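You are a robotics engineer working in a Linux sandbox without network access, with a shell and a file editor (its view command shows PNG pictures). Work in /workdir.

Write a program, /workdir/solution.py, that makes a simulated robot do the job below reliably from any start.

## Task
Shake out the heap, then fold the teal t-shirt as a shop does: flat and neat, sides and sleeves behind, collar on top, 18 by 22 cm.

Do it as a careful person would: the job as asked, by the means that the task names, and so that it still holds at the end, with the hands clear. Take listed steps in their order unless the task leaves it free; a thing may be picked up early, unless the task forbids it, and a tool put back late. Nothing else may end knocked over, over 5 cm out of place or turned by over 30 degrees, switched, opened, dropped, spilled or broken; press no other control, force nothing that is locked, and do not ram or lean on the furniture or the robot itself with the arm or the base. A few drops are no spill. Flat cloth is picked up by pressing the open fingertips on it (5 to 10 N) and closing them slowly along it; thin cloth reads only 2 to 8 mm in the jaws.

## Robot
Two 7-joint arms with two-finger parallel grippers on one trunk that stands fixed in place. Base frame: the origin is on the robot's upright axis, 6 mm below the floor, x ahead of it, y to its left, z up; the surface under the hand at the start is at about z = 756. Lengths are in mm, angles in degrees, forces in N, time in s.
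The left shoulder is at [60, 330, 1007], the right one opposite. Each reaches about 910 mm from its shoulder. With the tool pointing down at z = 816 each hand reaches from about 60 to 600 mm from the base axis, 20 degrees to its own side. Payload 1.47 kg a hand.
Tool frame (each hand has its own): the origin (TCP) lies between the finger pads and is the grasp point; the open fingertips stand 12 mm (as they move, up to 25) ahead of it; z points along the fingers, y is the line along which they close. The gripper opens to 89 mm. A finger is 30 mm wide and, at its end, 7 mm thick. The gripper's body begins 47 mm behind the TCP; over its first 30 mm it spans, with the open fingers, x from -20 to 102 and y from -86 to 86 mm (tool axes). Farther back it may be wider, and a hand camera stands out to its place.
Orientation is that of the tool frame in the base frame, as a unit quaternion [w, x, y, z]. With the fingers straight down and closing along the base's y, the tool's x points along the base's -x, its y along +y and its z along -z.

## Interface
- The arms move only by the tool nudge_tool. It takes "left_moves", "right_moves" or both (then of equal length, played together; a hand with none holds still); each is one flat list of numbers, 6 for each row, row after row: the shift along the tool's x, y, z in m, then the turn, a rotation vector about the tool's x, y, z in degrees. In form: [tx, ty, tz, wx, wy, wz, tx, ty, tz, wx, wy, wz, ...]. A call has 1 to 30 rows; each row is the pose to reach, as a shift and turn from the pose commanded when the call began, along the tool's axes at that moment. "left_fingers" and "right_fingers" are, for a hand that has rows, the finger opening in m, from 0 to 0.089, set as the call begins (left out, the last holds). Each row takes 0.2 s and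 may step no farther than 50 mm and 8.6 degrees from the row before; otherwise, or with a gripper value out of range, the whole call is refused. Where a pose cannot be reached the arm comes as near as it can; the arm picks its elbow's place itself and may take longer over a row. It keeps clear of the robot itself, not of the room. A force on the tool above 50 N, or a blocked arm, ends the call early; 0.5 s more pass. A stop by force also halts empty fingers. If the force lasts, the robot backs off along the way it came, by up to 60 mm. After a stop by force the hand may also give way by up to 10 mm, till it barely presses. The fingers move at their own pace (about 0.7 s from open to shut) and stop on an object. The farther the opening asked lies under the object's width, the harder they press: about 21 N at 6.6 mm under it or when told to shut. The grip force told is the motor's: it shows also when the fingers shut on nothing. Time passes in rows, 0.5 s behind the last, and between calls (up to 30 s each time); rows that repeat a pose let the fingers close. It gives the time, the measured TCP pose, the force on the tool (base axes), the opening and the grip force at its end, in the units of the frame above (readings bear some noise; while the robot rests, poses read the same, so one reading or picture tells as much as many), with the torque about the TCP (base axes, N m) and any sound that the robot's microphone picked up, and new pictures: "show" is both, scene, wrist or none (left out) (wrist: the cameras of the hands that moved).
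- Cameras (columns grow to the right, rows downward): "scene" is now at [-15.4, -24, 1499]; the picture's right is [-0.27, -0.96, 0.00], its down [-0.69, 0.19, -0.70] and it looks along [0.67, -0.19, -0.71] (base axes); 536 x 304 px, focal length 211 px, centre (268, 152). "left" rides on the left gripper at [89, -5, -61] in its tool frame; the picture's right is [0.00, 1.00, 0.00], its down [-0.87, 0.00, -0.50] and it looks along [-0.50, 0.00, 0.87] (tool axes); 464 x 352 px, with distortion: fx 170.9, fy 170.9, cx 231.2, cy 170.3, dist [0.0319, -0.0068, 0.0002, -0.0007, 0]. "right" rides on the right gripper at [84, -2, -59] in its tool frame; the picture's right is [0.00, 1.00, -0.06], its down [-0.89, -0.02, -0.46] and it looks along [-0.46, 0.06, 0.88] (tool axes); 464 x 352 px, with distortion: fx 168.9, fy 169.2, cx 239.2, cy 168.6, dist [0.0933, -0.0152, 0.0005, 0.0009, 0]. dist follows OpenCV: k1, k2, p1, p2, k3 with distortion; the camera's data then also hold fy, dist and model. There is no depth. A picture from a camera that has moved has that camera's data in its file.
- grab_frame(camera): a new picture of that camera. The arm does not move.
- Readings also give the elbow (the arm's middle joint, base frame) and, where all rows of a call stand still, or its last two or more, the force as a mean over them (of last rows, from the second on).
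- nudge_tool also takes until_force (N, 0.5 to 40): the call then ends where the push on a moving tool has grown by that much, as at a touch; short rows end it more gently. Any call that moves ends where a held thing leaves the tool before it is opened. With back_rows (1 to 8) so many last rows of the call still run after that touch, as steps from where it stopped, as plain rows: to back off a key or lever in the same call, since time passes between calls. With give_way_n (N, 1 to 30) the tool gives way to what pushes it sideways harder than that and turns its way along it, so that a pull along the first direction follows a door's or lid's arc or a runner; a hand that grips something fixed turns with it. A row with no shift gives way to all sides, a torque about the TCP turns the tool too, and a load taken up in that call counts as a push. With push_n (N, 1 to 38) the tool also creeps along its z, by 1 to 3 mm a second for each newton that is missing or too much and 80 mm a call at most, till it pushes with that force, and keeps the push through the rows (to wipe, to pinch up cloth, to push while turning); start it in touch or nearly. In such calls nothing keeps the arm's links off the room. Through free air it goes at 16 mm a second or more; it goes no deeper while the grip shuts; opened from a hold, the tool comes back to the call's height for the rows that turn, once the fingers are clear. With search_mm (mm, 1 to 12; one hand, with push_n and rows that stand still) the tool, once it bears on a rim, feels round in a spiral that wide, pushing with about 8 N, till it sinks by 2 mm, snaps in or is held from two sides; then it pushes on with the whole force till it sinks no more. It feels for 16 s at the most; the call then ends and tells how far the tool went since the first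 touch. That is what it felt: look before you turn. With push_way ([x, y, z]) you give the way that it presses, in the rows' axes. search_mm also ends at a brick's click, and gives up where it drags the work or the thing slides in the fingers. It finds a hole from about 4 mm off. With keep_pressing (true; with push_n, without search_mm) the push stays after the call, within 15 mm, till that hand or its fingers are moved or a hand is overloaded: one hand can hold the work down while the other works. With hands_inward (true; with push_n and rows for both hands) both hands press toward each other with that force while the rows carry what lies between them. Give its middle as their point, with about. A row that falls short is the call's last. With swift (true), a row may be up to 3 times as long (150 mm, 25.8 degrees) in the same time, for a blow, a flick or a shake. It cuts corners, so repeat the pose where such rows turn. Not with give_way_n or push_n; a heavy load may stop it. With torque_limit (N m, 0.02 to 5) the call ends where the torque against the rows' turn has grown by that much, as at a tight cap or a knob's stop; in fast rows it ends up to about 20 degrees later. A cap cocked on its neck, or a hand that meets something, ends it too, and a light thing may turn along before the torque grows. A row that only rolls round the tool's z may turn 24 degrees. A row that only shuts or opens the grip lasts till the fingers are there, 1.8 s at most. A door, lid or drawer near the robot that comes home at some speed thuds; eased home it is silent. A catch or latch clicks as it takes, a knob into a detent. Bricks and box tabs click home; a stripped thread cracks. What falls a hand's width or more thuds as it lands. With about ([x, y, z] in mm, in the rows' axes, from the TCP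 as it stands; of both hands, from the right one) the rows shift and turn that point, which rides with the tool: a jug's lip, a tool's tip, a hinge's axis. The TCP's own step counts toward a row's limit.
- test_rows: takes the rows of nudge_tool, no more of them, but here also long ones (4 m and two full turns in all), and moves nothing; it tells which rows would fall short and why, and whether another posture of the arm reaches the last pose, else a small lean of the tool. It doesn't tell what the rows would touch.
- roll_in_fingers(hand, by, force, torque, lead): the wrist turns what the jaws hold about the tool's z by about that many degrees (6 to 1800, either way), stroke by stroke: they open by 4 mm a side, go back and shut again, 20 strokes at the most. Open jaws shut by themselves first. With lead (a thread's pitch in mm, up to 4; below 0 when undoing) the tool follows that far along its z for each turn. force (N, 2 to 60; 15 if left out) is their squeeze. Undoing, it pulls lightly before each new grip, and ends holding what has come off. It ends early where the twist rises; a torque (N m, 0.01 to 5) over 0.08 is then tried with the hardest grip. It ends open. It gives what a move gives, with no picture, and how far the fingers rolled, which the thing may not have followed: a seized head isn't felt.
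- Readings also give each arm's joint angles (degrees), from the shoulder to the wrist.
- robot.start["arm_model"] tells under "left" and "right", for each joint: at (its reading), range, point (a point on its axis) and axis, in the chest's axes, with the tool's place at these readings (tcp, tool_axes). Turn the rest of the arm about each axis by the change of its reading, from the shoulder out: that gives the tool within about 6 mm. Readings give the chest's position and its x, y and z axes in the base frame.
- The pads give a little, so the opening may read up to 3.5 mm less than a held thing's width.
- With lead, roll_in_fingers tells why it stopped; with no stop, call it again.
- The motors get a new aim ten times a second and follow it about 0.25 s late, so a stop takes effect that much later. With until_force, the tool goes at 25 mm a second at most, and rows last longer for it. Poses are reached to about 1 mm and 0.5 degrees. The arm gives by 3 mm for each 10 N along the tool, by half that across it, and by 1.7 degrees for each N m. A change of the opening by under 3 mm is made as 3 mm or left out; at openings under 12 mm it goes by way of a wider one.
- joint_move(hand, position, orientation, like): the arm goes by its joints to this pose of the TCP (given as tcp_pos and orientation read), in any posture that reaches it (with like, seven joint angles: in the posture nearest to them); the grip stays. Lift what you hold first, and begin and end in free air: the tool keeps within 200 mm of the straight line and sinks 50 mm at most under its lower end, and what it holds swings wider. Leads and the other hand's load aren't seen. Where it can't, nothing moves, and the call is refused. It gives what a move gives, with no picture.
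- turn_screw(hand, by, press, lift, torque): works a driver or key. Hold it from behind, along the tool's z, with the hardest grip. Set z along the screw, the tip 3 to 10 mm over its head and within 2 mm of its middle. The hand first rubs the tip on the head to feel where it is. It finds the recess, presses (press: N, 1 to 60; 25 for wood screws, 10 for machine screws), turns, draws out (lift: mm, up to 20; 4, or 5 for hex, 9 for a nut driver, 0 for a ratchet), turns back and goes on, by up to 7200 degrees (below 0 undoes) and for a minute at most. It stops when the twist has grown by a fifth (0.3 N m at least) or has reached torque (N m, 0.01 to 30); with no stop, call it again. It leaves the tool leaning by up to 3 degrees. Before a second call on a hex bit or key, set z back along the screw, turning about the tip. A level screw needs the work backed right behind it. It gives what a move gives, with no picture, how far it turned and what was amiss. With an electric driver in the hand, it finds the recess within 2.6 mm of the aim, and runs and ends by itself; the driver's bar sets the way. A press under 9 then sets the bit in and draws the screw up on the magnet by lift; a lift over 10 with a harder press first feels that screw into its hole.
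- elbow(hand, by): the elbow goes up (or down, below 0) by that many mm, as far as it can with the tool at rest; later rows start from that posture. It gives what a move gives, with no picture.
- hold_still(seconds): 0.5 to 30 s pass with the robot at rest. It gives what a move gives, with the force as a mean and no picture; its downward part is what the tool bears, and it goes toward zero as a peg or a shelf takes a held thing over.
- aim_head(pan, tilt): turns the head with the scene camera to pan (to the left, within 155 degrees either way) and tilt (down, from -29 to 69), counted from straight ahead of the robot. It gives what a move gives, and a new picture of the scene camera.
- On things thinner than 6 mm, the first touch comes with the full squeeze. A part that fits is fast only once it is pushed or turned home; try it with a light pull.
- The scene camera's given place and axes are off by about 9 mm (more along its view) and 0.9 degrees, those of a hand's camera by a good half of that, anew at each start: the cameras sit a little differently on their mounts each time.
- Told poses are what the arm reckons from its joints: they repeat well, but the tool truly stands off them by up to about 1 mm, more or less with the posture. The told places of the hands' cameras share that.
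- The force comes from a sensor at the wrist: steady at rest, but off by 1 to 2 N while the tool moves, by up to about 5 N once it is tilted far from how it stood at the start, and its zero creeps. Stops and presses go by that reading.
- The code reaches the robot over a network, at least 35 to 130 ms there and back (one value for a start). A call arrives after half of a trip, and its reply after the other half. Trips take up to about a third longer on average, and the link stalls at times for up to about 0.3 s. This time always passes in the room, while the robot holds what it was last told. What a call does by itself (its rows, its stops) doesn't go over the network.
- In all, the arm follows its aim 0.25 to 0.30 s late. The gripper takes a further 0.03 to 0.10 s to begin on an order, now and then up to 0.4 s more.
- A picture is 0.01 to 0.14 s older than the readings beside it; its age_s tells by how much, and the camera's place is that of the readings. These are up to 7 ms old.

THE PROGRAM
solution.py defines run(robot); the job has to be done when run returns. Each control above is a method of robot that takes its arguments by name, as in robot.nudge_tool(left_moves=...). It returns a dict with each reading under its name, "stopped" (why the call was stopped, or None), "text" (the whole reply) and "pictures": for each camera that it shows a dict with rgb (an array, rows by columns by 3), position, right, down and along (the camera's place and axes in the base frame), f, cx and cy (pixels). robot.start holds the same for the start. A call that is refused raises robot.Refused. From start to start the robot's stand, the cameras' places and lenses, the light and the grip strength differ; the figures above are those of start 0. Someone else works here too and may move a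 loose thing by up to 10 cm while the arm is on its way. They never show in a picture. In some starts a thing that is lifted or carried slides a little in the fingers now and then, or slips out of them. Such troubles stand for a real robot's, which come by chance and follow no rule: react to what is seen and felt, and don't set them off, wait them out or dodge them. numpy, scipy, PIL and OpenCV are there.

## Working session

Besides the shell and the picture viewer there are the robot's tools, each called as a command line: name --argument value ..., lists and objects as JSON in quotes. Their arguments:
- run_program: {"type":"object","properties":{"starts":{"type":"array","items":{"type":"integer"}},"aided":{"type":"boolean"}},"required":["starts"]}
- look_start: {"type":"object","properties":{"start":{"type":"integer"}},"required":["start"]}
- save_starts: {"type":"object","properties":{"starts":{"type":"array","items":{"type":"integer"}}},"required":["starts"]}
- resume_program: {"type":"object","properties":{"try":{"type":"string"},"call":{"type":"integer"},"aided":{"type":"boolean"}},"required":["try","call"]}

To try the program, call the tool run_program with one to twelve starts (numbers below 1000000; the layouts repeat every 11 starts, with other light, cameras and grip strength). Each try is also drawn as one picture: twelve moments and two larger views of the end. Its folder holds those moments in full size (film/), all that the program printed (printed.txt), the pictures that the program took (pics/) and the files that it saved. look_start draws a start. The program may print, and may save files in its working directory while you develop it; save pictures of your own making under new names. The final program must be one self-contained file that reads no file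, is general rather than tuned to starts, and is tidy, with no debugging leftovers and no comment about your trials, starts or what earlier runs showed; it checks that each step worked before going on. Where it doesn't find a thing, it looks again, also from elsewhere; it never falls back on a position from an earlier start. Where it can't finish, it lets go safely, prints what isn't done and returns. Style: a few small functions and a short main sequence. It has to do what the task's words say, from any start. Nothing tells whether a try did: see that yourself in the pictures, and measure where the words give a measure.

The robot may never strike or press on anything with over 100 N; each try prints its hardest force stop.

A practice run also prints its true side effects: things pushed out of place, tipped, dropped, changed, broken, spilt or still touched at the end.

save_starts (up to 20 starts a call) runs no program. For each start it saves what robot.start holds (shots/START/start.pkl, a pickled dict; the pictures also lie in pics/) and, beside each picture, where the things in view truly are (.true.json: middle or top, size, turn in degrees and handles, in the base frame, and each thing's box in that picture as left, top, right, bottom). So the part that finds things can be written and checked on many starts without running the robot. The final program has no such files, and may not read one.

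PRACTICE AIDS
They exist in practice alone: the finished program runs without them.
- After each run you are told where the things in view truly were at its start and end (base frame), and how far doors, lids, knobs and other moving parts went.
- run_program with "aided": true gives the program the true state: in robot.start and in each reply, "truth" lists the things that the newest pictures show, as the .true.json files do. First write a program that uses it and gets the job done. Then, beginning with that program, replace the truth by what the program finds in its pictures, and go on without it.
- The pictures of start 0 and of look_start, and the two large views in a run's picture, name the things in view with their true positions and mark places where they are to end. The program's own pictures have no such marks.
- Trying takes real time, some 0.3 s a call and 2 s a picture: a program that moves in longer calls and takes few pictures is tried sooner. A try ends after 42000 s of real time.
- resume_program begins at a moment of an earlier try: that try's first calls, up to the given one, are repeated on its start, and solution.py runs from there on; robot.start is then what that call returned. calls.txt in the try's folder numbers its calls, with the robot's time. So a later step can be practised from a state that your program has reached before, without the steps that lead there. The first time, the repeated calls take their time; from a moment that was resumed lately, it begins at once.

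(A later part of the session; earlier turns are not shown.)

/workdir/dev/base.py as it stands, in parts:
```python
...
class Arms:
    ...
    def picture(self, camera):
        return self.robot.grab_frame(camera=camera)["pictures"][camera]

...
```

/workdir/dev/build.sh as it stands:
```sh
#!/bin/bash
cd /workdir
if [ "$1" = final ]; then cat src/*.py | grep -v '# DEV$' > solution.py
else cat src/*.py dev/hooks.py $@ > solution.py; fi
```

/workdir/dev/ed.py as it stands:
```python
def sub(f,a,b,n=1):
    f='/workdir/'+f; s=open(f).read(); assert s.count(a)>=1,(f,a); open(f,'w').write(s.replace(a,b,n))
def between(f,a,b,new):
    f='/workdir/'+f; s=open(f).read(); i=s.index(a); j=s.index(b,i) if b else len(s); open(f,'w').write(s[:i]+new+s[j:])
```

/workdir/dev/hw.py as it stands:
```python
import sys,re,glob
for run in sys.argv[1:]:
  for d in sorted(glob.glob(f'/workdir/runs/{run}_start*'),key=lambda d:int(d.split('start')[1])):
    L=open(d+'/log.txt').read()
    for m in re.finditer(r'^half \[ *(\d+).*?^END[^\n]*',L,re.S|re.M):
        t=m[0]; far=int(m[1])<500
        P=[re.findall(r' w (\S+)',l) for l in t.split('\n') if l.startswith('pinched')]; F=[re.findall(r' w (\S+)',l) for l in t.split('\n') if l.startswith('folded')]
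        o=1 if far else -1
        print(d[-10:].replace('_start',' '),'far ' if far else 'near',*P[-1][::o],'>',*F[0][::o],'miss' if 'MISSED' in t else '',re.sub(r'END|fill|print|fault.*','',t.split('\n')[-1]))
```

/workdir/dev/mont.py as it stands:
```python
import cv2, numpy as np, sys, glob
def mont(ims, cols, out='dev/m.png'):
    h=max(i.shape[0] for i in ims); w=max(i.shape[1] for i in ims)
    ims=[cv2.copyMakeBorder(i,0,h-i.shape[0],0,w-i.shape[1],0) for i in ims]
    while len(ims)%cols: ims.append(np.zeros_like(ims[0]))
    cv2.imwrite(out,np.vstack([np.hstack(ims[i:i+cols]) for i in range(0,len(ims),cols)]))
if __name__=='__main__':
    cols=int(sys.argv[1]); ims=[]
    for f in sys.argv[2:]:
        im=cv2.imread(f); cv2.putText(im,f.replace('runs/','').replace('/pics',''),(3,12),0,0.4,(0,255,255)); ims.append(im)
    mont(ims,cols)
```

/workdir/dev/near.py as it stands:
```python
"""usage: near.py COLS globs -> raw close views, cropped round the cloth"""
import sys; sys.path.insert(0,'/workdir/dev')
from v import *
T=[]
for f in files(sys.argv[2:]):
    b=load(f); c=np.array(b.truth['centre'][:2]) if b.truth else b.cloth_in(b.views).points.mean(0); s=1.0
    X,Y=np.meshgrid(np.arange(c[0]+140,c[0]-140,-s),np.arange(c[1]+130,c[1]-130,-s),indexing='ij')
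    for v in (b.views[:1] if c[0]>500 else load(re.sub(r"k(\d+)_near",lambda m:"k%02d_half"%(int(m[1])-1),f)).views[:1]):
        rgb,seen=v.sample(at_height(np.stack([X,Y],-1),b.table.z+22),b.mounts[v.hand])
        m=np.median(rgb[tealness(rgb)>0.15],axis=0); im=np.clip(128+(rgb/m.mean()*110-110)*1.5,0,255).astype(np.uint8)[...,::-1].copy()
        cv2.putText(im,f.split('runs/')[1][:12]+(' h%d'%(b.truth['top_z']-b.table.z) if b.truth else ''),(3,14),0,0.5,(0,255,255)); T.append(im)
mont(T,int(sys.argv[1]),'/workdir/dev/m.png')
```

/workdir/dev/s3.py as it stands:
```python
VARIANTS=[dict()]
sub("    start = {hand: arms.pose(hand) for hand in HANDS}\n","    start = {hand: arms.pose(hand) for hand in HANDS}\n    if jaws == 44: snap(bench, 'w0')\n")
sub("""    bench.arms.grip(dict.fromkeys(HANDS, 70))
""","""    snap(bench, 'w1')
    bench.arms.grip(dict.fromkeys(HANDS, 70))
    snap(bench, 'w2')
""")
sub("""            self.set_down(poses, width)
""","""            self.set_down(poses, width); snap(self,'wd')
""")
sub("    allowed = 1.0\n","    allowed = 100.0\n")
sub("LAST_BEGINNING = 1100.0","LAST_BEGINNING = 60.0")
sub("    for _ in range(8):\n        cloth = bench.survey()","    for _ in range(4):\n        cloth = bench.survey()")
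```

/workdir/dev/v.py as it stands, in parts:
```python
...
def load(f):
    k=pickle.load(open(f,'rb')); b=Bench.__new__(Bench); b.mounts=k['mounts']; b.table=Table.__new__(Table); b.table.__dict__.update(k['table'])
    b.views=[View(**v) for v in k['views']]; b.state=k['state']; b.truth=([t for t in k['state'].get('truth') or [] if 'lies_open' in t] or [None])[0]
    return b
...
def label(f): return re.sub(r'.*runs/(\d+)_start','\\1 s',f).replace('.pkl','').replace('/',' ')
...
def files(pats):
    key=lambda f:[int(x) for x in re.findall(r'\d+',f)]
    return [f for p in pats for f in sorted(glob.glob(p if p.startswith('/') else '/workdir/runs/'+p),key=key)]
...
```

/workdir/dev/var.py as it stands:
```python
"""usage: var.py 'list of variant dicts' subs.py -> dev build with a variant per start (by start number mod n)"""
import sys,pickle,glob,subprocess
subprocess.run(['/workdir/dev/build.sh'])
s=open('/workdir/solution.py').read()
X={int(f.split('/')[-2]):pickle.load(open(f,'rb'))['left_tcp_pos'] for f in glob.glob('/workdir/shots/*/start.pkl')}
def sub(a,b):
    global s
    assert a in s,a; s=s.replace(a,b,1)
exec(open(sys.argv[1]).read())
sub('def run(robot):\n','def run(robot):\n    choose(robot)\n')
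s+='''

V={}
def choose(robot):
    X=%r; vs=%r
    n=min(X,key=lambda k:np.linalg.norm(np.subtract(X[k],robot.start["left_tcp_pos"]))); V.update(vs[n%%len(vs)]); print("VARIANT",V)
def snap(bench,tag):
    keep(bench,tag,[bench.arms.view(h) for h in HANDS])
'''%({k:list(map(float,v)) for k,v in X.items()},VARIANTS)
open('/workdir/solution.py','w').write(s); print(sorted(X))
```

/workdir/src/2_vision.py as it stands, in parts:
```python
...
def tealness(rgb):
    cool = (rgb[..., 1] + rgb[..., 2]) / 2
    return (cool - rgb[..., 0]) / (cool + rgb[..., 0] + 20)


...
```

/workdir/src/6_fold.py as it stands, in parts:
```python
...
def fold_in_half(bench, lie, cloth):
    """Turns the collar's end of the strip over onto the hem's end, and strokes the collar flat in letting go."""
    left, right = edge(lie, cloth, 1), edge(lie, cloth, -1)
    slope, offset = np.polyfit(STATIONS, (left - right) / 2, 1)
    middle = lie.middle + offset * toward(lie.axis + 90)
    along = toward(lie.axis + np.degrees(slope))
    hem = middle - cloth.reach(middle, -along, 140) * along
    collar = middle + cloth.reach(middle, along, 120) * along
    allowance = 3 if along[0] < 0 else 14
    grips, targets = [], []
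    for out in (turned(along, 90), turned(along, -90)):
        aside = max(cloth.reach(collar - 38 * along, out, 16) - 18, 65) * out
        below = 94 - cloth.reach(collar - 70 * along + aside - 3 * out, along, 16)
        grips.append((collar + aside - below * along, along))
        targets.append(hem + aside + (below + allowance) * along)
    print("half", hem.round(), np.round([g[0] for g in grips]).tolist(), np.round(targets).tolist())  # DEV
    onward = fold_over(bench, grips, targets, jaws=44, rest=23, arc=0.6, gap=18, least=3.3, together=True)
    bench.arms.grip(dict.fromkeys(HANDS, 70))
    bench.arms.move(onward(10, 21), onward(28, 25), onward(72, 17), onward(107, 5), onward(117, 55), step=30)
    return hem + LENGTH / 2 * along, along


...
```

```bash
cd /workdir; python dev/hw.py 026; python dev/sum.py 026 1; ls runs/026*/k*_wd.pkl | wc -l; python dev/near.py 6 '026_start*/k*_near.pkl'
```

```text
026 2 near 6.9 3.6 > 5.6 3.6   214 x 174  0.93  10028 h 39 
026 3 near 5.2 5.9 > 5.2 5.9   219 x 179  0.92  9968 h 36 
026 4 near 5.7 5.2 > 5.2 4.0   210 x 178  0.94  9476 h 34 
026 5 near 4.0 5.2 > 3.6 4.8   218 x 188  0.92  8436 h 32 
026 6 near 4.8 3.9 > 4.5 3.6   222 x 184  0.91  9120 h 32 
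026 7 near 7.6 3.9 > 4.4 3.7   218 x 194  0.91  8752 h 33 
026 8 near 3.8 6.6 > 3.5 2.8   211 x 173  0.94  9072 h 36 
026 9 near 4.4 3.5 > 4.4 3.5   219 x 181  0.93  9104 h 40 
26 10 near 6.0 5.2 > 6.0 4.8   218 x 180  0.92  8836 h 38 
26 16 near 6.1 6.1 > 5.1 3.2   215 x 177  0.94  8928 h 33 
26 17 near 4.4 4.1 > 4.4 4.1   214 x 180  0.95  9044 h 36 
1: 01@12(0.2) SH:l T495 D 08@65(0.39) T499 D 13@98(0.4) T504 D 18@133(0.72) T494 D !the shirt could not be spread flat! !the shirt isn't folded flat and to size; no atte!
11
```

View /workdir/dev/m.png

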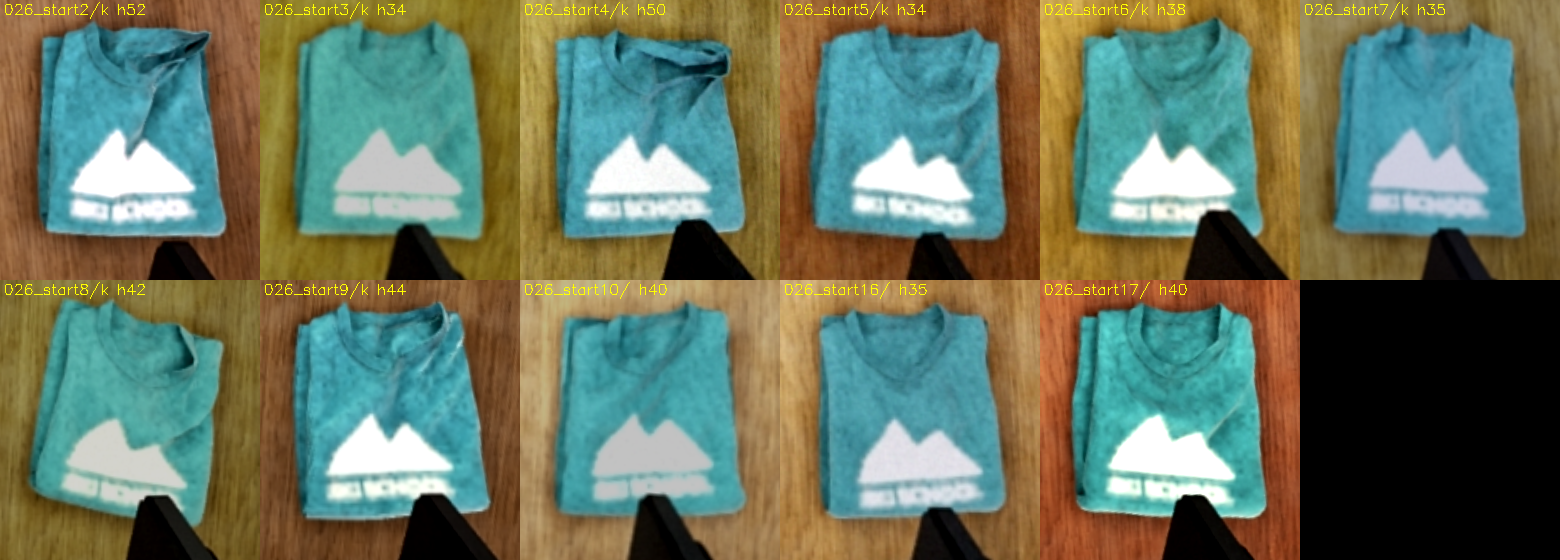

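```bash
cd /workdir && cat > dev/w.py <<'E'
"""usage: w.py hand(0/1) tags dirs -> wrist pictures at stages"""
import sys; sys.path.insert(0,'/workdir/dev')
from v import *
T=[]; tags=sys.argv[2].split(',')
for d in sys.argv[3:]:
  for h in map(int,sys.argv[1]):
    for t in tags:
        f=files([f'{d}/k*_{t}.pkl'])[-1]; rgb=load(f).views[h].picture['rgb'].astype(float)
        m=np.median(rgb[tealness(rgb)>0.15],axis=0); im=np.clip(138+(rgb/m.mean()*110-110)*1.7,0,255).astype(np.uint8)[...,::-1]
        im=cv2.resize(im[175:305,135:335],None,fx=1.8,fy=1.8,interpolation=cv2.INTER_CUBIC); cv2.putText(im,d[9:]+' '+t+' '+'LR'[h],(3,14),0,0.5,(0,255,255)); T.append(im)
mont(T,len(tags),'/workdir/dev/m.png')
E
python dev/w.py 1 wd,w0,w1,w2 026_start2 026_start4 026_start16 026_start17
```

```text
(no output)
```

View /workdir/dev/m.png

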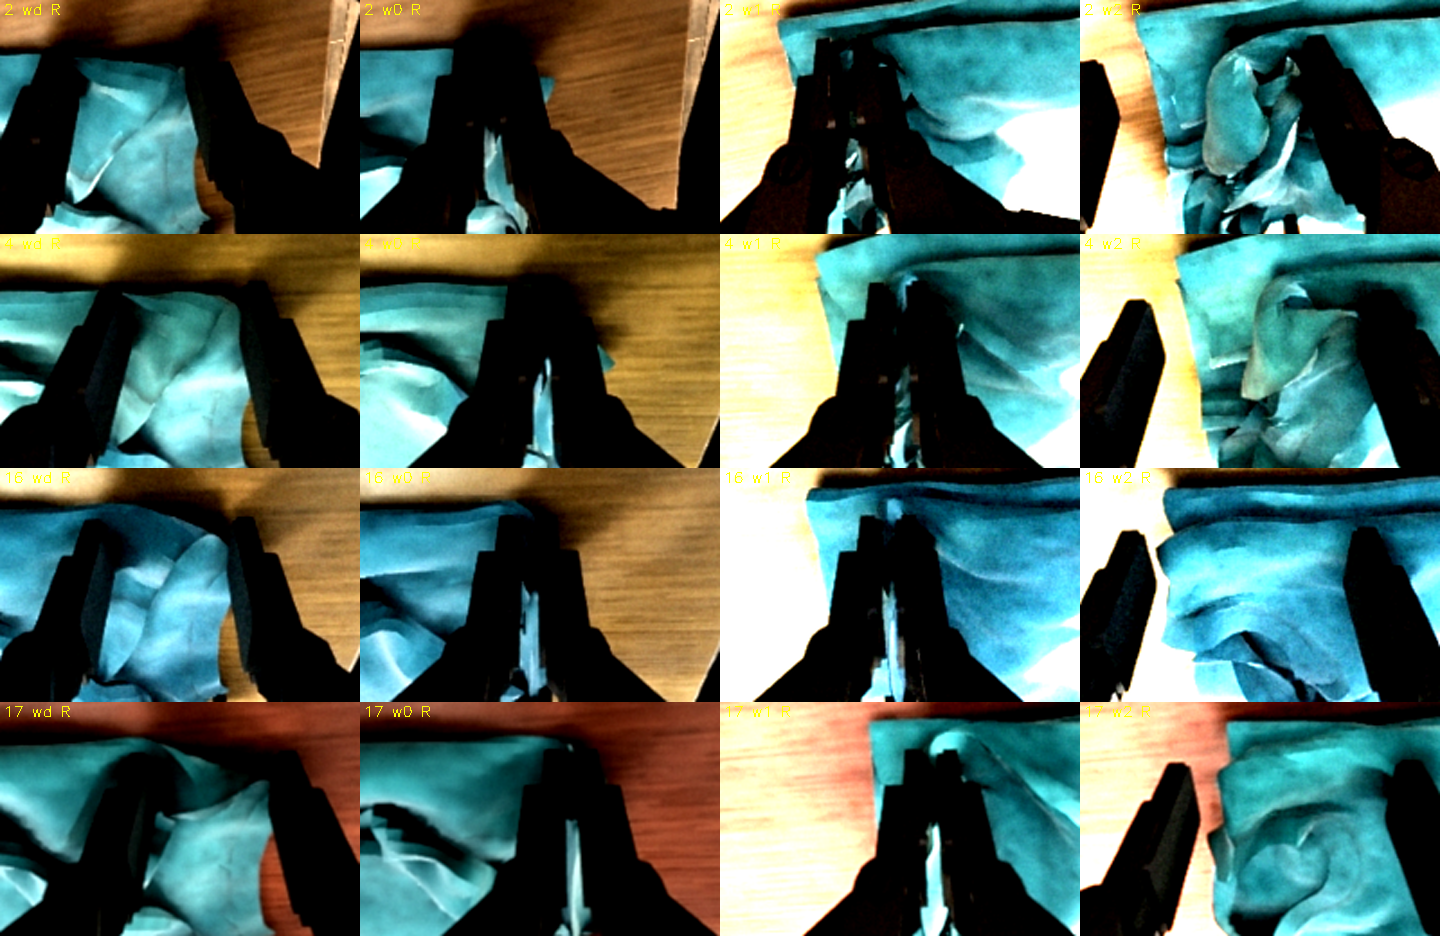

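```bash
cd /workdir; python - <<'E'
import sys; sys.path.insert(0,'/workdir/dev')
from v import *
T=[]
for f in files(['026_start*/k*_wd.pkl']):
    for h in (0,1):
        rgb=load(f).views[h].picture['rgb'].astype(float)
        m=np.median(rgb[tealness(rgb)>0.15],axis=0); im=np.clip(138+(rgb/m.mean()*110-110)*1.2,0,255).astype(np.uint8)[...,::-1]
        im=im[190:300,170:300]; im=im if h else im[:,::-1]
        im=cv2.resize(im,None,fx=1.5,fy=1.5,interpolation=cv2.INTER_CUBIC); cv2.putText(im,label(f)[4:8]+'LR'[h],(3,14),0,0.5,(0,255,255)); T.append(im)
mont(T,8,'/workdir/dev/m.png')
E
for s in 2 4 9 8 16 17 3; do grep -A7 "^half" runs/026_start$s/log.txt | grep "^over\|^pinched" | sed -n '1p;4p' | awk -v s=$s '{print s,$1,$3,$10,$15,$19,"|",$24,$29,$33}'; done
```

```text
2 over 152.5 756, 44.8 5.0] | 755, 44.4 4.7]
2 pinched 160.3 757, 3.6 5.4] | 757, 6.9 5.6]
4 over 170.5 762, 44.3 6.1] | 762, 44.7 7.4]
4 pinched 174.3 765, 5.2 6.2] | 764, 5.7 5.7]
9 over 130.4 751, 44.0 4.5] | 750, 44.0 7.5]
9 pinched 135.7 752, 3.5 5.5] | 752, 4.4 5.6]
8 over 131.5 758, 44.1 5.6] | 759, 44.4 4.2]
8 pinched 139.8 760, 6.6 6.0] | 761, 3.8 4.8]
16 over 122.1 753, 43.5 1.3] | 750, 44.8 4.6]
16 pinched 129.7 753, 6.1 5.8] | 752, 6.1 6.4]
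17 over 116.5 750, 43.9 5.0] | 750, 44.5 4.4]
17 pinched 120.9 752, 4.1 5.4] | 752, 4.4 4.6]
3 over 134.3 760, 44.0 5.4] | 760, 44.0 5.9]
3 pinched 138.3 762, 5.9 5.5] | 762, 5.2 5.9]
```

View /workdir/dev/m.png

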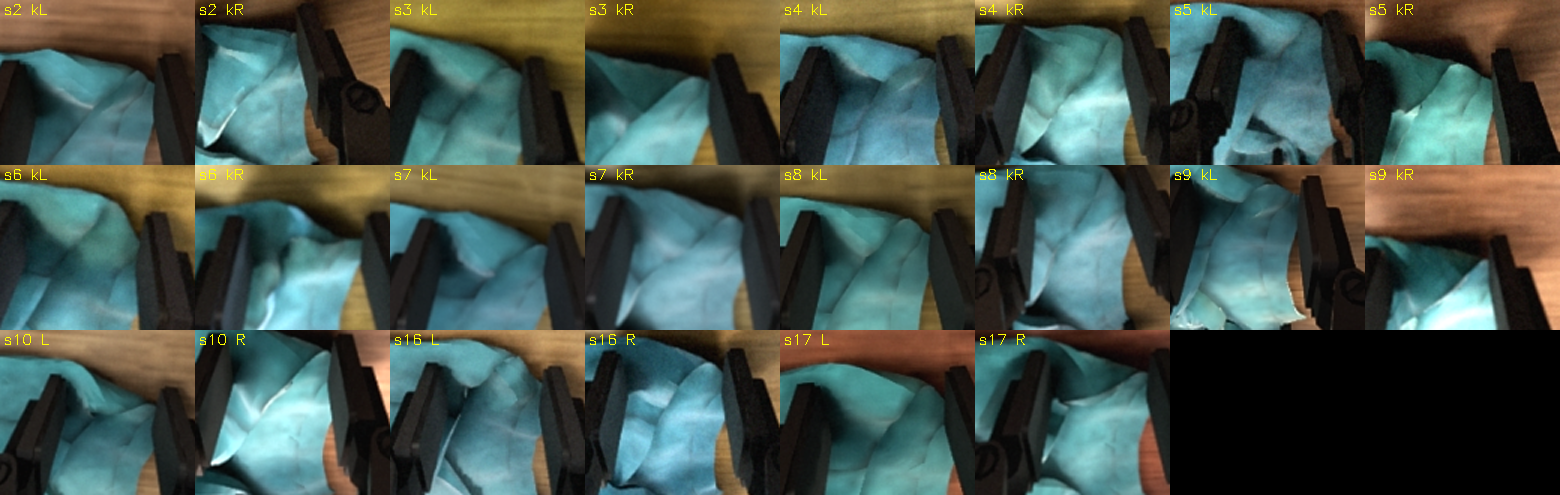

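```bash
cd /workdir && sed -e "s/^VARIANTS=.*/VARIANTS=[dict(deep=86,jaws=60),dict(deep=90,jaws=68)]/" -e "s/if jaws == 44/if pinching/" dev/s3.py > dev/s4.py && cat >> dev/s4.py <<'E'
sub("below = 94 -","below = V['deep'] -")
sub("(below + allowance) * along","(below + allowance + V['jaws']/2 - 22) * along")
sub("jaws=44","jaws=V['jaws']")
E
python dev/var.py dev/s4.py; timeout 250 python dev/mock.py 1 1 | grep -A30 "^half" | cut -c1-150 | grep -v "^over\|^pinched"; python dev/v.py 7 -s 3.4 '026_start1/k*_survey.pkl' '026_start1/k*_diag.pkl'; grep "^fit\|locate\|diag print" runs/026_start1/log.txt | cut -c1-150
```

```text
[0, 1, 2, 3, 4, 5, 6, 7, 8, 9, 10, 11, 12, 13, 14, 15, 16, 17, 18, 19]
half [723.   0.] [[320.0, -73.0], [321.0, 71.0]] [[689.0, -72.0], [688.0, 72.0]]
plan 179 left (1, 0) [321.  71. 754.  90.   0.   0.]
KEEP 12_wd t 100.7 []
KEEP 13_w0 t 105.7 []
folded    t 107.7 r 4 | l [688, 72, 782, 90, 0, 0] w 4 F [0.0, 0.0, 0.0] | r [689, -72, 782, -90, 0, 0] w 4 F [0.0, 0.0, 0.0]
KEEP 14_w1 t 107.7 []
KEEP 15_w2 t 108.5 []
UNTANGLE right [87.0, -47.8, -45.6, 119.1, -32.1, 97.2, 45.988925800865786]
KEEP 16_half t 112.7 []
END 220 x 179 fill 0.99 print 5060 h 35 fault 0.09
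Folded to 179 by 220 mm, 35 mm high, filling 99% of that rectangle

fit 96.9 222.1 size 0.900 axis 107 crease 1000 0 | 69.1 137.9 size 0.900 axis 128 crease -5 -90 | print 252.0 sleeve 186
diag print 0.0
fit 53.7 143.9 size 0.900 axis 241 crease 1000 0 | 17.9 48.0 size 0.900 axis 333 crease -6 -148 | print 0.0 sleeve 195
diag print 0.0
fit 71.2 201.0 size 0.900 axis 311 crease 1000 0 | 16.6 45.1 size 0.900 axis 332 crease -7 -149 | print 0.0 sleeve 113
diag print 0.0
fit 23.2 67.5 size 0.900 axis 181 crease 1000 0 | 4.9 19.3 size 1.014 axis 181 crease 84 -2 | print 0.0 sleeve 29
diag print 60.0
```

View /workdir/dev/m.png

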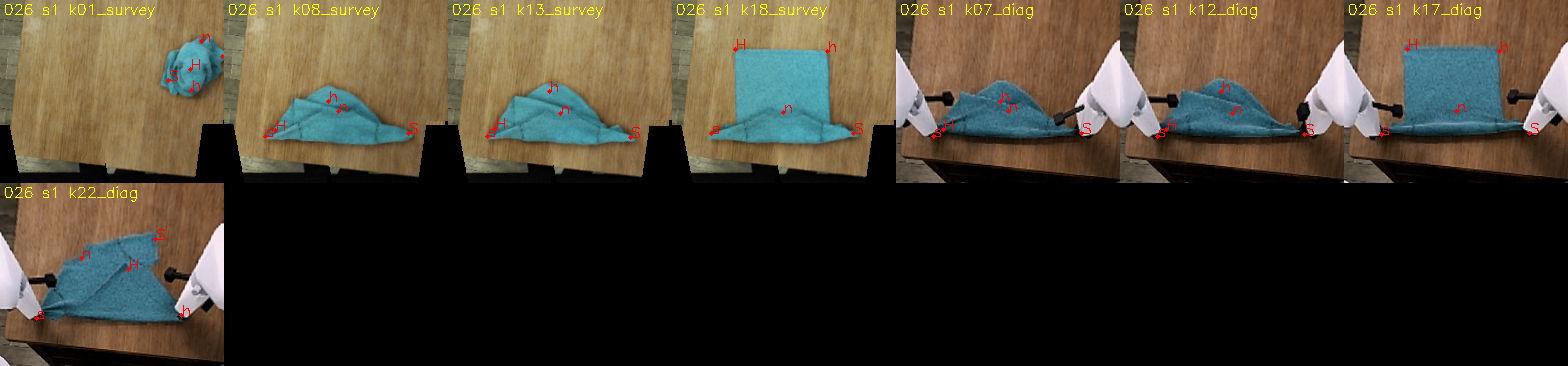

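run_program --starts '[2,3,4,5,6,7,8,9,13,16,17,18]' --aided true

```text
start 2: the program ran to its end; ended at 147 s after 91 calls; force stops 0; side effects: none; picture: runs/027_start2/film.png
truly, at the start (base frame, mm): teal t-shirt middle [616.0, -117.0, 785.0], its own corners (two of the hem, then the upper outer ends) [[536.0, -133.0, 753.0], [606.0, -112.0, 753.0], [673.0, -211.0, 753.0], [550.0, -49.0, 753.0]], the middle of its top edge [703.0, -129.0, 755.0], 20% lying open
truly, at the end (base frame, mm): teal t-shirt middle [604.0, -6.0, 766.0], its own corners (two of the hem, then the upper outer ends) [[703.0, 10.0, 764.0], [696.0, -20.0, 764.0], [613.0, 47.0, 769.0], [609.0, -73.0, 761.0]], the middle of its top edge [718.0, 0.0, 757.0], 25% lying open

start 3: the program ran to its end; ended at 162 s after 91 calls; force stops 0; side effects: none; picture: runs/027_start3/film.png
truly, at the start (base frame, mm): teal t-shirt middle [616.0, -201.0, 790.0], its own corners (two of the hem, then the upper outer ends) [[535.0, -198.0, 758.0], [607.0, -194.0, 758.0], [650.0, -306.0, 758.0], [568.0, -119.0, 758.0]], the middle of its top edge [698.0, -233.0, 760.0], 20% lying open
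truly, at the end (base frame, mm): teal t-shirt middle [661.0, -7.0, 770.0], its own corners (two of the hem, then the upper outer ends) [[749.0, 6.0, 771.0], [742.0, -24.0, 767.0], [679.0, 25.0, 770.0], [657.0, -41.0, 767.0]], the middle of its top edge [776.0, -9.0, 759.0], 26% lying open

start 4: the program ran to its end; ended at 150 s after 90 calls; force stops 0; side effects: none; picture: runs/027_start4/film.png
truly, at the start (base frame, mm): teal t-shirt middle [600.0, -184.0, 792.0], its own corners (two of the hem, then the upper outer ends) [[519.0, -192.0, 760.0], [590.0, -179.0, 760.0], [646.0, -284.0, 760.0], [542.0, -109.0, 760.0]], the middle of its top edge [685.0, -206.0, 762.0], 20% lying open
truly, at the end (base frame, mm): teal t-shirt middle [612.0, 5.0, 771.0], its own corners (two of the hem, then the upper outer ends) [[700.0, 19.0, 769.0], [696.0, -13.0, 769.0], [631.0, 43.0, 772.0], [632.0, -54.0, 769.0]], the middle of its top edge [723.0, 2.0, 761.0], 25% lying open

start 5: the program ran to its end; ended at 151 s after 91 calls; force stops 0; side effects: none; picture: runs/027_start5/film.png
truly, at the start (base frame, mm): teal t-shirt middle [609.0, -190.0, 780.0], its own corners (two of the hem, then the upper outer ends) [[690.0, -179.0, 748.0], [619.0, -195.0, 748.0], [559.0, -92.0, 748.0], [670.0, -263.0, 748.0]], the middle of its top edge [523.0, -172.0, 750.0], 20% lying open
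truly, at the end (base frame, mm): teal t-shirt middle [623.0, -13.0, 760.0], its own corners (two of the hem, then the upper outer ends) [[713.0, 27.0, 761.0], [699.0, -32.0, 755.0], [642.0, 20.0, 773.0], [631.0, -75.0, 755.0]], the middle of its top edge [732.0, -6.0, 748.0], 26% lying open

start 6: the program ran to its end; ended at 151 s after 91 calls; force stops 0; side effects: none; picture: runs/027_start6/film.png
truly, at the start (base frame, mm): teal t-shirt middle [602.0, -182.0, 780.0], its own corners (two of the hem, then the upper outer ends) [[682.0, -170.0, 748.0], [612.0, -187.0, 748.0], [551.0, -84.0, 748.0], [663.0, -254.0, 748.0]], the middle of its top edge [516.0, -164.0, 750.0], 20% lying open
truly, at the end (base frame, mm): teal t-shirt middle [609.0, -8.0, 761.0], its own corners (two of the hem, then the upper outer ends) [[709.0, 12.0, 761.0], [694.0, -28.0, 757.0], [625.0, 33.0, 767.0], [620.0, -72.0, 757.0]], the middle of its top edge [714.0, 0.0, 759.0], 24% lying open

start 7: the program ran to its end; ended at 144 s after 90 calls; force stops 0; side effects: none; picture: runs/027_start7/film.png
truly, at the start (base frame, mm): teal t-shirt middle [602.0, -129.0, 782.0], its own corners (two of the hem, then the upper outer ends) [[523.0, -144.0, 751.0], [592.0, -125.0, 751.0], [658.0, -225.0, 750.0], [539.0, -60.0, 750.0]], the middle of its top edge [690.0, -143.0, 752.0], 20% lying open
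truly, at the end (base frame, mm): teal t-shirt middle [596.0, 3.0, 762.0], its own corners (two of the hem, then the upper outer ends) [[674.0, 14.0, 758.0], [682.0, -22.0, 762.0], [608.0, 36.0, 771.0], [615.0, -28.0, 757.0]], the middle of its top edge [703.0, -6.0, 751.0], 28% lying open

start 8: the program ran to its end; ended at 162 s after 99 calls; force stops 0; side effects: none; picture: runs/027_start8/film.png
truly, at the start (base frame, mm): teal t-shirt middle [572.0, -233.0, 788.0], its own corners (two of the hem, then the upper outer ends) [[653.0, -230.0, 756.0], [581.0, -239.0, 756.0], [532.0, -130.0, 756.0], [624.0, -311.0, 756.0]], the middle of its top edge [488.0, -205.0, 758.0], 20% lying open
truly, at the end (base frame, mm): teal t-shirt middle [614.0, -12.0, 769.0], its own corners (two of the hem, then the upper outer ends) [[708.0, -14.0, 769.0], [702.0, -58.0, 773.0], [625.0, 15.0, 771.0], [622.0, -68.0, 765.0]], the middle of its top edge [723.0, -27.0, 764.0], 25% lying open

start 9: the program ran to its end; ended at 154 s after 91 calls; force stops 0; side effects: none; picture: runs/027_start9/film.png
truly, at the start (base frame, mm): teal t-shirt middle [561.0, -248.0, 780.0], its own corners (two of the hem, then the upper outer ends) [[642.0, -248.0, 748.0], [570.0, -255.0, 748.0], [524.0, -144.0, 748.0], [611.0, -328.0, 748.0]], the middle of its top edge [478.0, -218.0, 750.0], 20% lying open
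truly, at the end (base frame, mm): teal t-shirt middle [588.0, 2.0, 760.0], its own corners (two of the hem, then the upper outer ends) [[673.0, 36.0, 760.0], [677.0, -25.0, 757.0], [596.0, 30.0, 762.0], [593.0, -14.0, 752.0]], the middle of its top edge [700.0, -11.0, 748.0], 27% lying open

start 13: the program ran to its end; ended at 149 s after 90 calls; force stops 0; side effects: none; picture: runs/027_start13/film.png
truly, at the start (base frame, mm): teal t-shirt middle [616.0, -117.0, 785.0], its own corners (two of the hem, then the upper outer ends) [[536.0, -133.0, 753.0], [606.0, -112.0, 753.0], [673.0, -211.0, 753.0], [550.0, -49.0, 753.0]], the middle of its top edge [703.0, -129.0, 755.0], 20% lying open
truly, at the end (base frame, mm): teal t-shirt middle [605.0, 7.0, 765.0], its own corners (two of the hem, then the upper outer ends) [[705.0, 44.0, 767.0], [700.0, -12.0, 766.0], [618.0, 59.0, 769.0], [597.0, -23.0, 761.0]], the middle of its top edge [712.0, 13.0, 758.0], 24% lying open

start 16: the program ran to its end; ended at 137 s after 91 calls; force stops 0; side effects: none; picture: runs/027_start16/film.png
truly, at the start (base frame, mm): teal t-shirt middle [609.0, -190.0, 780.0], its own corners (two of the hem, then the upper outer ends) [[690.0, -179.0, 748.0], [619.0, -195.0, 748.0], [559.0, -92.0, 748.0], [670.0, -263.0, 748.0]], the middle of its top edge [523.0, -172.0, 750.0], 20% lying open
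truly, at the end (base frame, mm): teal t-shirt middle [623.0, -7.0, 759.0], its own corners (two of the hem, then the upper outer ends) [[720.0, 6.0, 765.0], [703.0, -12.0, 756.0], [630.0, 29.0, 760.0], [635.0, -73.0, 755.0]], the middle of its top edge [734.0, 4.0, 765.0], 25% lying open

start 17: the program ran to its end; ended at 143 s after 91 calls; force stops 0; side effects: none; picture: runs/027_start17/film.png
truly, at the start (base frame, mm): teal t-shirt middle [602.0, -182.0, 780.0], its own corners (two of the hem, then the upper outer ends) [[682.0, -170.0, 748.0], [612.0, -187.0, 748.0], [551.0, -84.0, 748.0], [663.0, -254.0, 748.0]], the middle of its top edge [516.0, -164.0, 750.0], 20% lying open
truly, at the end (base frame, mm): teal t-shirt middle [615.0, -1.0, 759.0], its own corners (two of the hem, then the upper outer ends) [[701.0, 17.0, 758.0], [700.0, -20.0, 757.0], [619.0, 35.0, 761.0], [644.0, -42.0, 756.0]], the middle of its top edge [730.0, -13.0, 748.0], 27% lying open

start 18: the program ran to its end; ended at 154 s after 98 calls; force stops 0; side effects: none; picture: runs/027_start18/film.png
truly, at the start (base frame, mm): teal t-shirt middle [602.0, -129.0, 782.0], its own corners (two of the hem, then the upper outer ends) [[523.0, -144.0, 751.0], [592.0, -125.0, 751.0], [658.0, -225.0, 750.0], [539.0, -60.0, 750.0]], the middle of its top edge [690.0, -143.0, 752.0], 20% lying open
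truly, at the end (base frame, mm): teal t-shirt middle [618.0, 2.0, 763.0], its own corners (two of the hem, then the upper outer ends) [[709.0, 7.0, 755.0], [712.0, -19.0, 759.0], [619.0, 34.0, 777.0], [619.0, 42.0, 758.0]], the middle of its top edge [721.0, -3.0, 759.0], 25% lying open
```

```bash
cd /workdir && python dev/hw.py 027; ls runs/027*/k*_wd.pkl | wc -l; python dev/near.py 6 $(for s in 2 4 6 8 16 18 3 5 7 9 13 17; do echo "027_start$s/k*_near.pkl"; done)
```

```text
027 2 near 7.1 4.1 > 4.1 4.1   217 x 175  0.95  9808 h 36 
027 3 near 5.9 6.7 > 5.2 4.4   220 x 180  0.96  9320 h 34 
027 4 near 7.6 7.1 > 4.0 4.8   220 x 180  0.93  9416 h 33 
027 5 near 6.0 4.8 > 4.8 4.3   230 x 176  0.92  9012 h 36 
027 6 near 6.9 3.6 > 6.0 3.6   215 x 175  0.96  9500 h 39 
027 7 near 6.4 4.4 > 4.8 3.9   223 x 193  0.93  8796 h 30 
027 8 near 5.9 7.3 > 3.8 5.6   218 x 175  0.94  9944 h 36 
027 9 near 5.5 6.4 > 5.3 5.3   222 x 192  0.92  8584 h 34 
27 13 near 7.7 7.3 > 4.5 5.9   212 x 175  0.95  9068 h 36 
27 16 near 3.8 3.8 > 3.8 3.2   219 x 176  0.94  9156 h 34 
27 17 near 4.8 6.1 > 4.4 4.8   220 x 190  0.96  8916 h 30 
27 18 near 6.8 6.5 > 3.6 5.2   214 x 184  0.92  8332 h 42 
12
```

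View /workdir/dev/m.png

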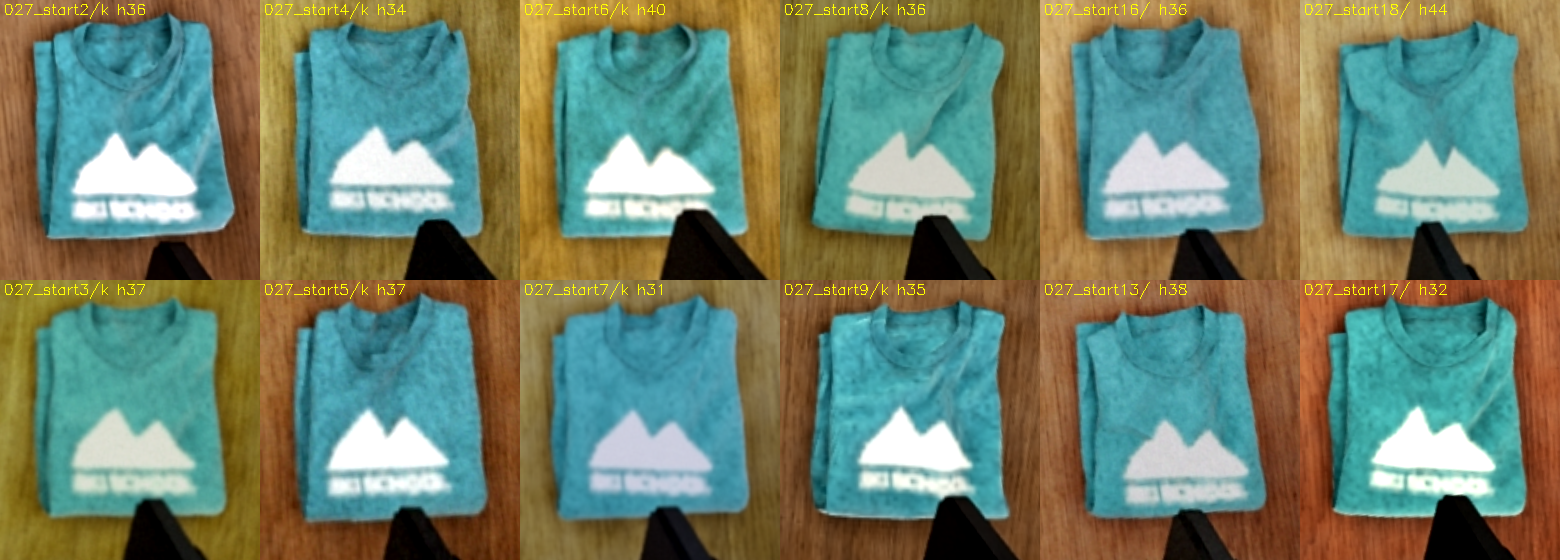

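```bash
cd /workdir && for s in 3 5 7 9 13 17; do grep -h "^EDGE\|^END" runs/027_start$s/log.txt | tr '\n' ' ' | cut -c1-150; echo; done; PYTHONPATH=dev python - <<'E'
from ed import *
f='src/6_fold.py'
sub(f,"below = 94 -","below = 90 -")
sub(f,"jaws=44","jaws=68")
sub(f,"allowance = 3 if along[0] < 0 else 14","allowance = 19 if along[0] < 0 else 28")
sub(f,'''    """Turns the collar's end of the strip over onto the hem's end, and strokes the collar flat in letting go."""
''','''    """Turns the collar's end of the strip over onto the hem's end, and strokes the collar flat in letting go.

    The jaws are set down wide, so that the outer fingers stand beyond the collar's tips and scoop them up.
    """
''')
E
sed -i "s/if jaws == 44/if pinching/" dev/s3.py; python dev/var.py dev/s3.py; timeout 250 python dev/mock.py 1 0 | tail -3
```

```text
EDGE1 1.6 [85. 93. 92. 91. 89.] 90.0 EDGE2 [85. 93. 94. 96. 98.] W [162. 177. 174. 173. 171.] END 220 x 180 fill 0.96 print 9320 h 34 fault 0.00 

EDGE1 1.3 [82. 87. 90. 94. 91.] 95.0 EDGE2 [93. 96. 94. 94. 93.] W [167. 173. 172. 174. 170.] END 230 x 176 fill 0.92 print 9012 h 36 fault 0.62 

EDGE1 1.6 [99. 99. 96. 95. 91.] 91.0 EDGE2 [80. 89. 93. 93. 95.] W [172. 181. 181. 181. 178.] END 223 x 193 fill 0.93 print 8796 h 30 fault 0.86 

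EDGE1 1.5 [87. 91. 88. 89. 86.] 91.0 EDGE2 [89. 97. 98. 98. 98.] W [167. 180. 179. 180. 180.] END 222 x 192 fill 0.92 print 8584 h 34 fault 0.78 

EDGE1 1.6 [84. 88. 88. 85. 81.] 87.0 EDGE2 [90. 96. 99. 96. 99.] W [162. 170. 172. 165. 162.] END 212 x 175 fill 0.95 print 9068 h 36 fault 0.49 

EDGE1 1.7 [86. 92. 89. 90. 85.] 96.0 EDGE2 [93. 96. 99. 99. 98.] W [168. 176. 179. 182. 176.] END 220 x 190 fill 0.96 print 8916 h 30 fault 0.67 

[0, 1, 2, 3, 4, 5, 6, 7, 8, 9, 10, 11, 12, 13, 14, 15, 16, 17, 18, 19]
END 220 x 178 fill 0.99 print 5060 h 35 fault 0.10
Folded to 178 by 220 mm, 35 mm high, filling 99% of that rectangle
```

run_program --starts '[0,11,22,33,44,55,66,1,10,14]' --aided true

```text
start 0: the program ran to its end; ended at 163 s after 105 calls; force stops 0; side effects: none; picture: runs/028_start0/film.png
truly, at the start (base frame, mm): teal t-shirt middle [614.0, -243.0, 793.0], its own corners (two of the hem, then the upper outer ends) [[540.0, -202.0, 757.0], [579.0, -228.0, 758.0], [669.0, -261.0, 757.0], [576.0, -170.0, 757.0]], the middle of its top edge [630.0, -207.0, 757.0], 17% lying open
truly, at the end (base frame, mm): teal t-shirt middle [433.0, 5.0, 769.0], its own corners (two of the hem, then the upper outer ends) [[343.0, -13.0, 767.0], [341.0, 44.0, 769.0], [421.0, -33.0, 778.0], [409.0, 19.0, 761.0]], the middle of its top edge [326.0, -4.0, 758.0], 27% lying open

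start 11: the program ran to its end; ended at 159 s after 91 calls; force stops 0; side effects: none; picture: runs/028_start11/film.png
truly, at the start (base frame, mm): teal t-shirt middle [615.0, -243.0, 793.0], its own corners (two of the hem, then the upper outer ends) [[541.0, -202.0, 757.0], [579.0, -228.0, 758.0], [669.0, -261.0, 757.0], [576.0, -170.0, 757.0]], the middle of its top edge [630.0, -207.0, 757.0], 17% lying open
truly, at the end (base frame, mm): teal t-shirt middle [569.0, 9.0, 761.0], its own corners (two of the hem, then the upper outer ends) [[330.0, -132.0, 765.0], [377.0, 178.0, 757.0], [622.0, 197.0, 764.0], [655.0, -228.0, 765.0]], the middle of its top edge [750.0, 11.0, 757.0], 87% lying open

start 22: the program ran to its end; ended at 185 s after 112 calls; force stops 0; side effects: none; picture: runs/028_start22/film.png
truly, at the start (base frame, mm): teal t-shirt middle [615.0, -243.0, 793.0], its own corners (two of the hem, then the upper outer ends) [[541.0, -202.0, 757.0], [579.0, -228.0, 758.0], [669.0, -261.0, 757.0], [576.0, -170.0, 757.0]], the middle of its top edge [630.0, -207.0, 757.0], 17% lying open
truly, at the end (base frame, mm): teal t-shirt middle [429.0, -12.0, 769.0], its own corners (two of the hem, then the upper outer ends) [[336.0, -11.0, 771.0], [336.0, 25.0, 765.0], [409.0, -55.0, 769.0], [402.0, -12.0, 760.0]], the middle of its top edge [328.0, 18.0, 768.0], 26% lying open

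start 33: the program ran to its end; ended at 164 s after 100 calls; force stops 0; side effects: none; picture: runs/028_start33/film.png
truly, at the start (base frame, mm): teal t-shirt middle [615.0, -243.0, 793.0], its own corners (two of the hem, then the upper outer ends) [[541.0, -202.0, 757.0], [579.0, -228.0, 758.0], [669.0, -261.0, 757.0], [576.0, -170.0, 757.0]], the middle of its top edge [630.0, -207.0, 757.0], 17% lying open
truly, at the end (base frame, mm): teal t-shirt middle [433.0, 11.0, 768.0], its own corners (two of the hem, then the upper outer ends) [[346.0, 1.0, 770.0], [344.0, 58.0, 764.0], [414.0, -28.0, 769.0], [422.0, 52.0, 765.0]], the middle of its top edge [327.0, 7.0, 759.0], 27% lying open

start 44: the program ran to its end; ended at 161 s after 107 calls; force stops 0; side effects: none; picture: runs/028_start44/film.png
truly, at the start (base frame, mm): teal t-shirt middle [615.0, -243.0, 793.0], its own corners (two of the hem, then the upper outer ends) [[541.0, -202.0, 757.0], [579.0, -228.0, 758.0], [669.0, -261.0, 757.0], [576.0, -170.0, 757.0]], the middle of its top edge [630.0, -207.0, 757.0], 17% lying open
truly, at the end (base frame, mm): teal t-shirt middle [437.0, 6.0, 769.0], its own corners (two of the hem, then the upper outer ends) [[353.0, -1.0, 764.0], [351.0, 60.0, 767.0], [415.0, -25.0, 775.0], [438.0, -19.0, 761.0]], the middle of its top edge [336.0, 19.0, 758.0], 26% lying open

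start 55: the program ran to its end; ended at 156 s after 98 calls; force stops 0; side effects: none; picture: runs/028_start55/film.png
truly, at the start (base frame, mm): teal t-shirt middle [615.0, -243.0, 793.0], its own corners (two of the hem, then the upper outer ends) [[541.0, -202.0, 757.0], [579.0, -228.0, 758.0], [669.0, -261.0, 757.0], [576.0, -170.0, 757.0]], the middle of its top edge [630.0, -207.0, 757.0], 17% lying open
truly, at the end (base frame, mm): teal t-shirt middle [437.0, 3.0, 769.0], its own corners (two of the hem, then the upper outer ends) [[349.0, -6.0, 765.0], [356.0, 32.0, 765.0], [413.0, -41.0, 769.0], [425.0, 0.0, 760.0]], the middle of its top edge [337.0, 13.0, 759.0], 25% lying open

start 66: the program ran to its end; ended at 251 s after 134 calls; force stops 0; side effects: none; picture: runs/028_start66/film.png
truly, at the start (base frame, mm): teal t-shirt middle [615.0, -243.0, 793.0], its own corners (two of the hem, then the upper outer ends) [[541.0, -202.0, 757.0], [579.0, -228.0, 758.0], [669.0, -261.0, 757.0], [576.0, -170.0, 757.0]], the middle of its top edge [630.0, -207.0, 757.0], 17% lying open
truly, at the end (base frame, mm): teal t-shirt middle [560.0, -5.0, 759.0], its own corners (two of the hem, then the upper outer ends) [[327.0, -143.0, 759.0], [344.0, 173.0, 768.0], [683.0, 227.0, 767.0], [645.0, -256.0, 761.0]], the middle of its top edge [756.0, -28.0, 757.0], 96% lying open

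start 1: the program ran to its end; ended at 146 s after 92 calls; force stops 0; side effects: none; picture: runs/028_start1/film.png
truly, at the start (base frame, mm): teal t-shirt middle [576.0, -271.0, 787.0], its own corners (two of the hem, then the upper outer ends) [[495.0, -270.0, 755.0], [567.0, -265.0, 755.0], [610.0, -376.0, 755.0], [528.0, -190.0, 755.0]], the middle of its top edge [659.0, -303.0, 757.0], 20% lying open
truly, at the end (base frame, mm): teal t-shirt middle [613.0, 3.0, 767.0], its own corners (two of the hem, then the upper outer ends) [[701.0, 41.0, 766.0], [700.0, -12.0, 763.0], [622.0, 39.0, 775.0], [645.0, -44.0, 762.0]], the middle of its top edge [726.0, -6.0, 758.0], 27% lying open

start 10: the program ran to its end; ended at 166 s after 105 calls; force stops 0; side effects: none; picture: runs/028_start10/film.png
truly, at the start (base frame, mm): teal t-shirt middle [593.0, -212.0, 785.0], its own corners (two of the hem, then the upper outer ends) [[512.0, -217.0, 753.0], [584.0, -206.0, 753.0], [636.0, -314.0, 753.0], [538.0, -135.0, 753.0]], the middle of its top edge [678.0, -237.0, 755.0], 20% lying open
truly, at the end (base frame, mm): teal t-shirt middle [612.0, -10.0, 766.0], its own corners (two of the hem, then the upper outer ends) [[700.0, 16.0, 764.0], [700.0, -31.0, 767.0], [621.0, 7.0, 781.0], [620.0, 30.0, 765.0]], the middle of its top edge [716.0, -13.0, 755.0], 25% lying open

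start 14: the program ran to its end; ended at 160 s after 91 calls; force stops 0; side effects: none; picture: runs/028_start14/film.png
truly, at the start (base frame, mm): teal t-shirt middle [616.0, -201.0, 790.0], its own corners (two of the hem, then the upper outer ends) [[535.0, -198.0, 758.0], [607.0, -194.0, 758.0], [650.0, -306.0, 758.0], [568.0, -119.0, 758.0]], the middle of its top edge [698.0, -233.0, 760.0], 20% lying open
truly, at the end (base frame, mm): teal t-shirt middle [653.0, 8.0, 770.0], its own corners (two of the hem, then the upper outer ends) [[738.0, 44.0, 770.0], [733.0, -8.0, 766.0], [666.0, 29.0, 773.0], [670.0, -22.0, 771.0]], the middle of its top edge [762.0, 7.0, 759.0], 26% lying open
```

```bash
cd /workdir && python dev/hw.py 028; ls runs/028*/k*_wd.pkl | wc -l; python dev/sum.py 028 11 66; grep -h "^fit\|slender" runs/028_start{11,66}/log.txt | sed 's/crease[^|]*|/|/g' | cut -c1-110; python dev/near.py 4 '028_start*/k*_near.pkl'; cp dev/m.png dev/m2.png; python dev/v.py 4 -s 3.0 '028_start11/k*_survey.pkl' '028_start66/k*_survey.pkl'
```

```text
028 0 far  7.9 7.2 > 6.8 6.5   223 x 192  0.91  9356 h 36 
028 1 near 6.7 5.5 > 4.9 4.9   222 x 190  0.94  8356 h 40 
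28 10 near 7.2 7.2 > 6.0 6.0   217 x 178  0.94  9528 h 44 
28 14 near 6.5 5.3 > 5.3 5.3   222 x 183  0.94  8328 h 36 
28 22 far  4.0 6.5 > 4.0 5.6   216 x 185  0.93  9244 h 36 
28 33 far  5.1 6.1 > 4.8 5.8   220 x 193  0.92  9208 h 32 
28 44 far  4.3 7.6 > 4.3 7.1   220 x 191  0.92  8508 h 34 
28 55 far  5.1 7.2 > 5.1 6.5   217 x 190  0.92  9396 h 36 
8
11: 01@13(0.17) T464 D 08@69(0.53) T197 D SH:r 09@94(0.65) T488 D 14@131(0.61) T366 D !the shirt could not be spread flat! !the shirt isn't folded flat and to size; no atte!
66: 01@14(0.17) T452 T435 T437 D D 14@149(0.55) T168 D 15@179(0.72) T479 D 20@221(0.59) T354 D !the shirt could not be spread flat! !the shirt isn't folded flat and to size; no atte!
fit 95.2 255.5 size 0.900 axis 63 | 75.7 169.8 size 0.900 axis 142 | print 4676.0 sleeve 276
fit 59.6 138.4 size 0.900 axis 313 | 4.5 26.9 size 0.961 axis 301 | print 0.0 sleeve 81
  slender 1.127
fit 18.2 51.0 size 0.900 axis 362 | 21.6 62.4 size 0.983 axis 98 | print 0.0 sleeve 66
  slender 0.905
fit 27.0 102.5 size 0.900 axis 233 | 4.3 25.8 size 0.959 axis 39 | print 0.0 sleeve 133
  slender 0.673
fit 93.4 230.0 size 0.900 axis 289 | 67.3 146.9 size 0.900 axis 126 | print 3420.0 sleeve 270
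fit 56.6 123.1 size 0.900 axis 226 | 4.3 18.1 size 0.983 axis 303 | print 0.0 sleeve 89
  slender 1.021
fit 19.7 74.1 size 0.900 axis -16 | 10.2 37.5 size 0.982 axis 274 | print 0.0 sleeve 93
  slender 0.921
fit 41.0 102.6 size 0.900 axis 51 | 3.5 17.2 size 0.985 axis 322 | print 0.0 sleeve 113
  slender 1.259
```

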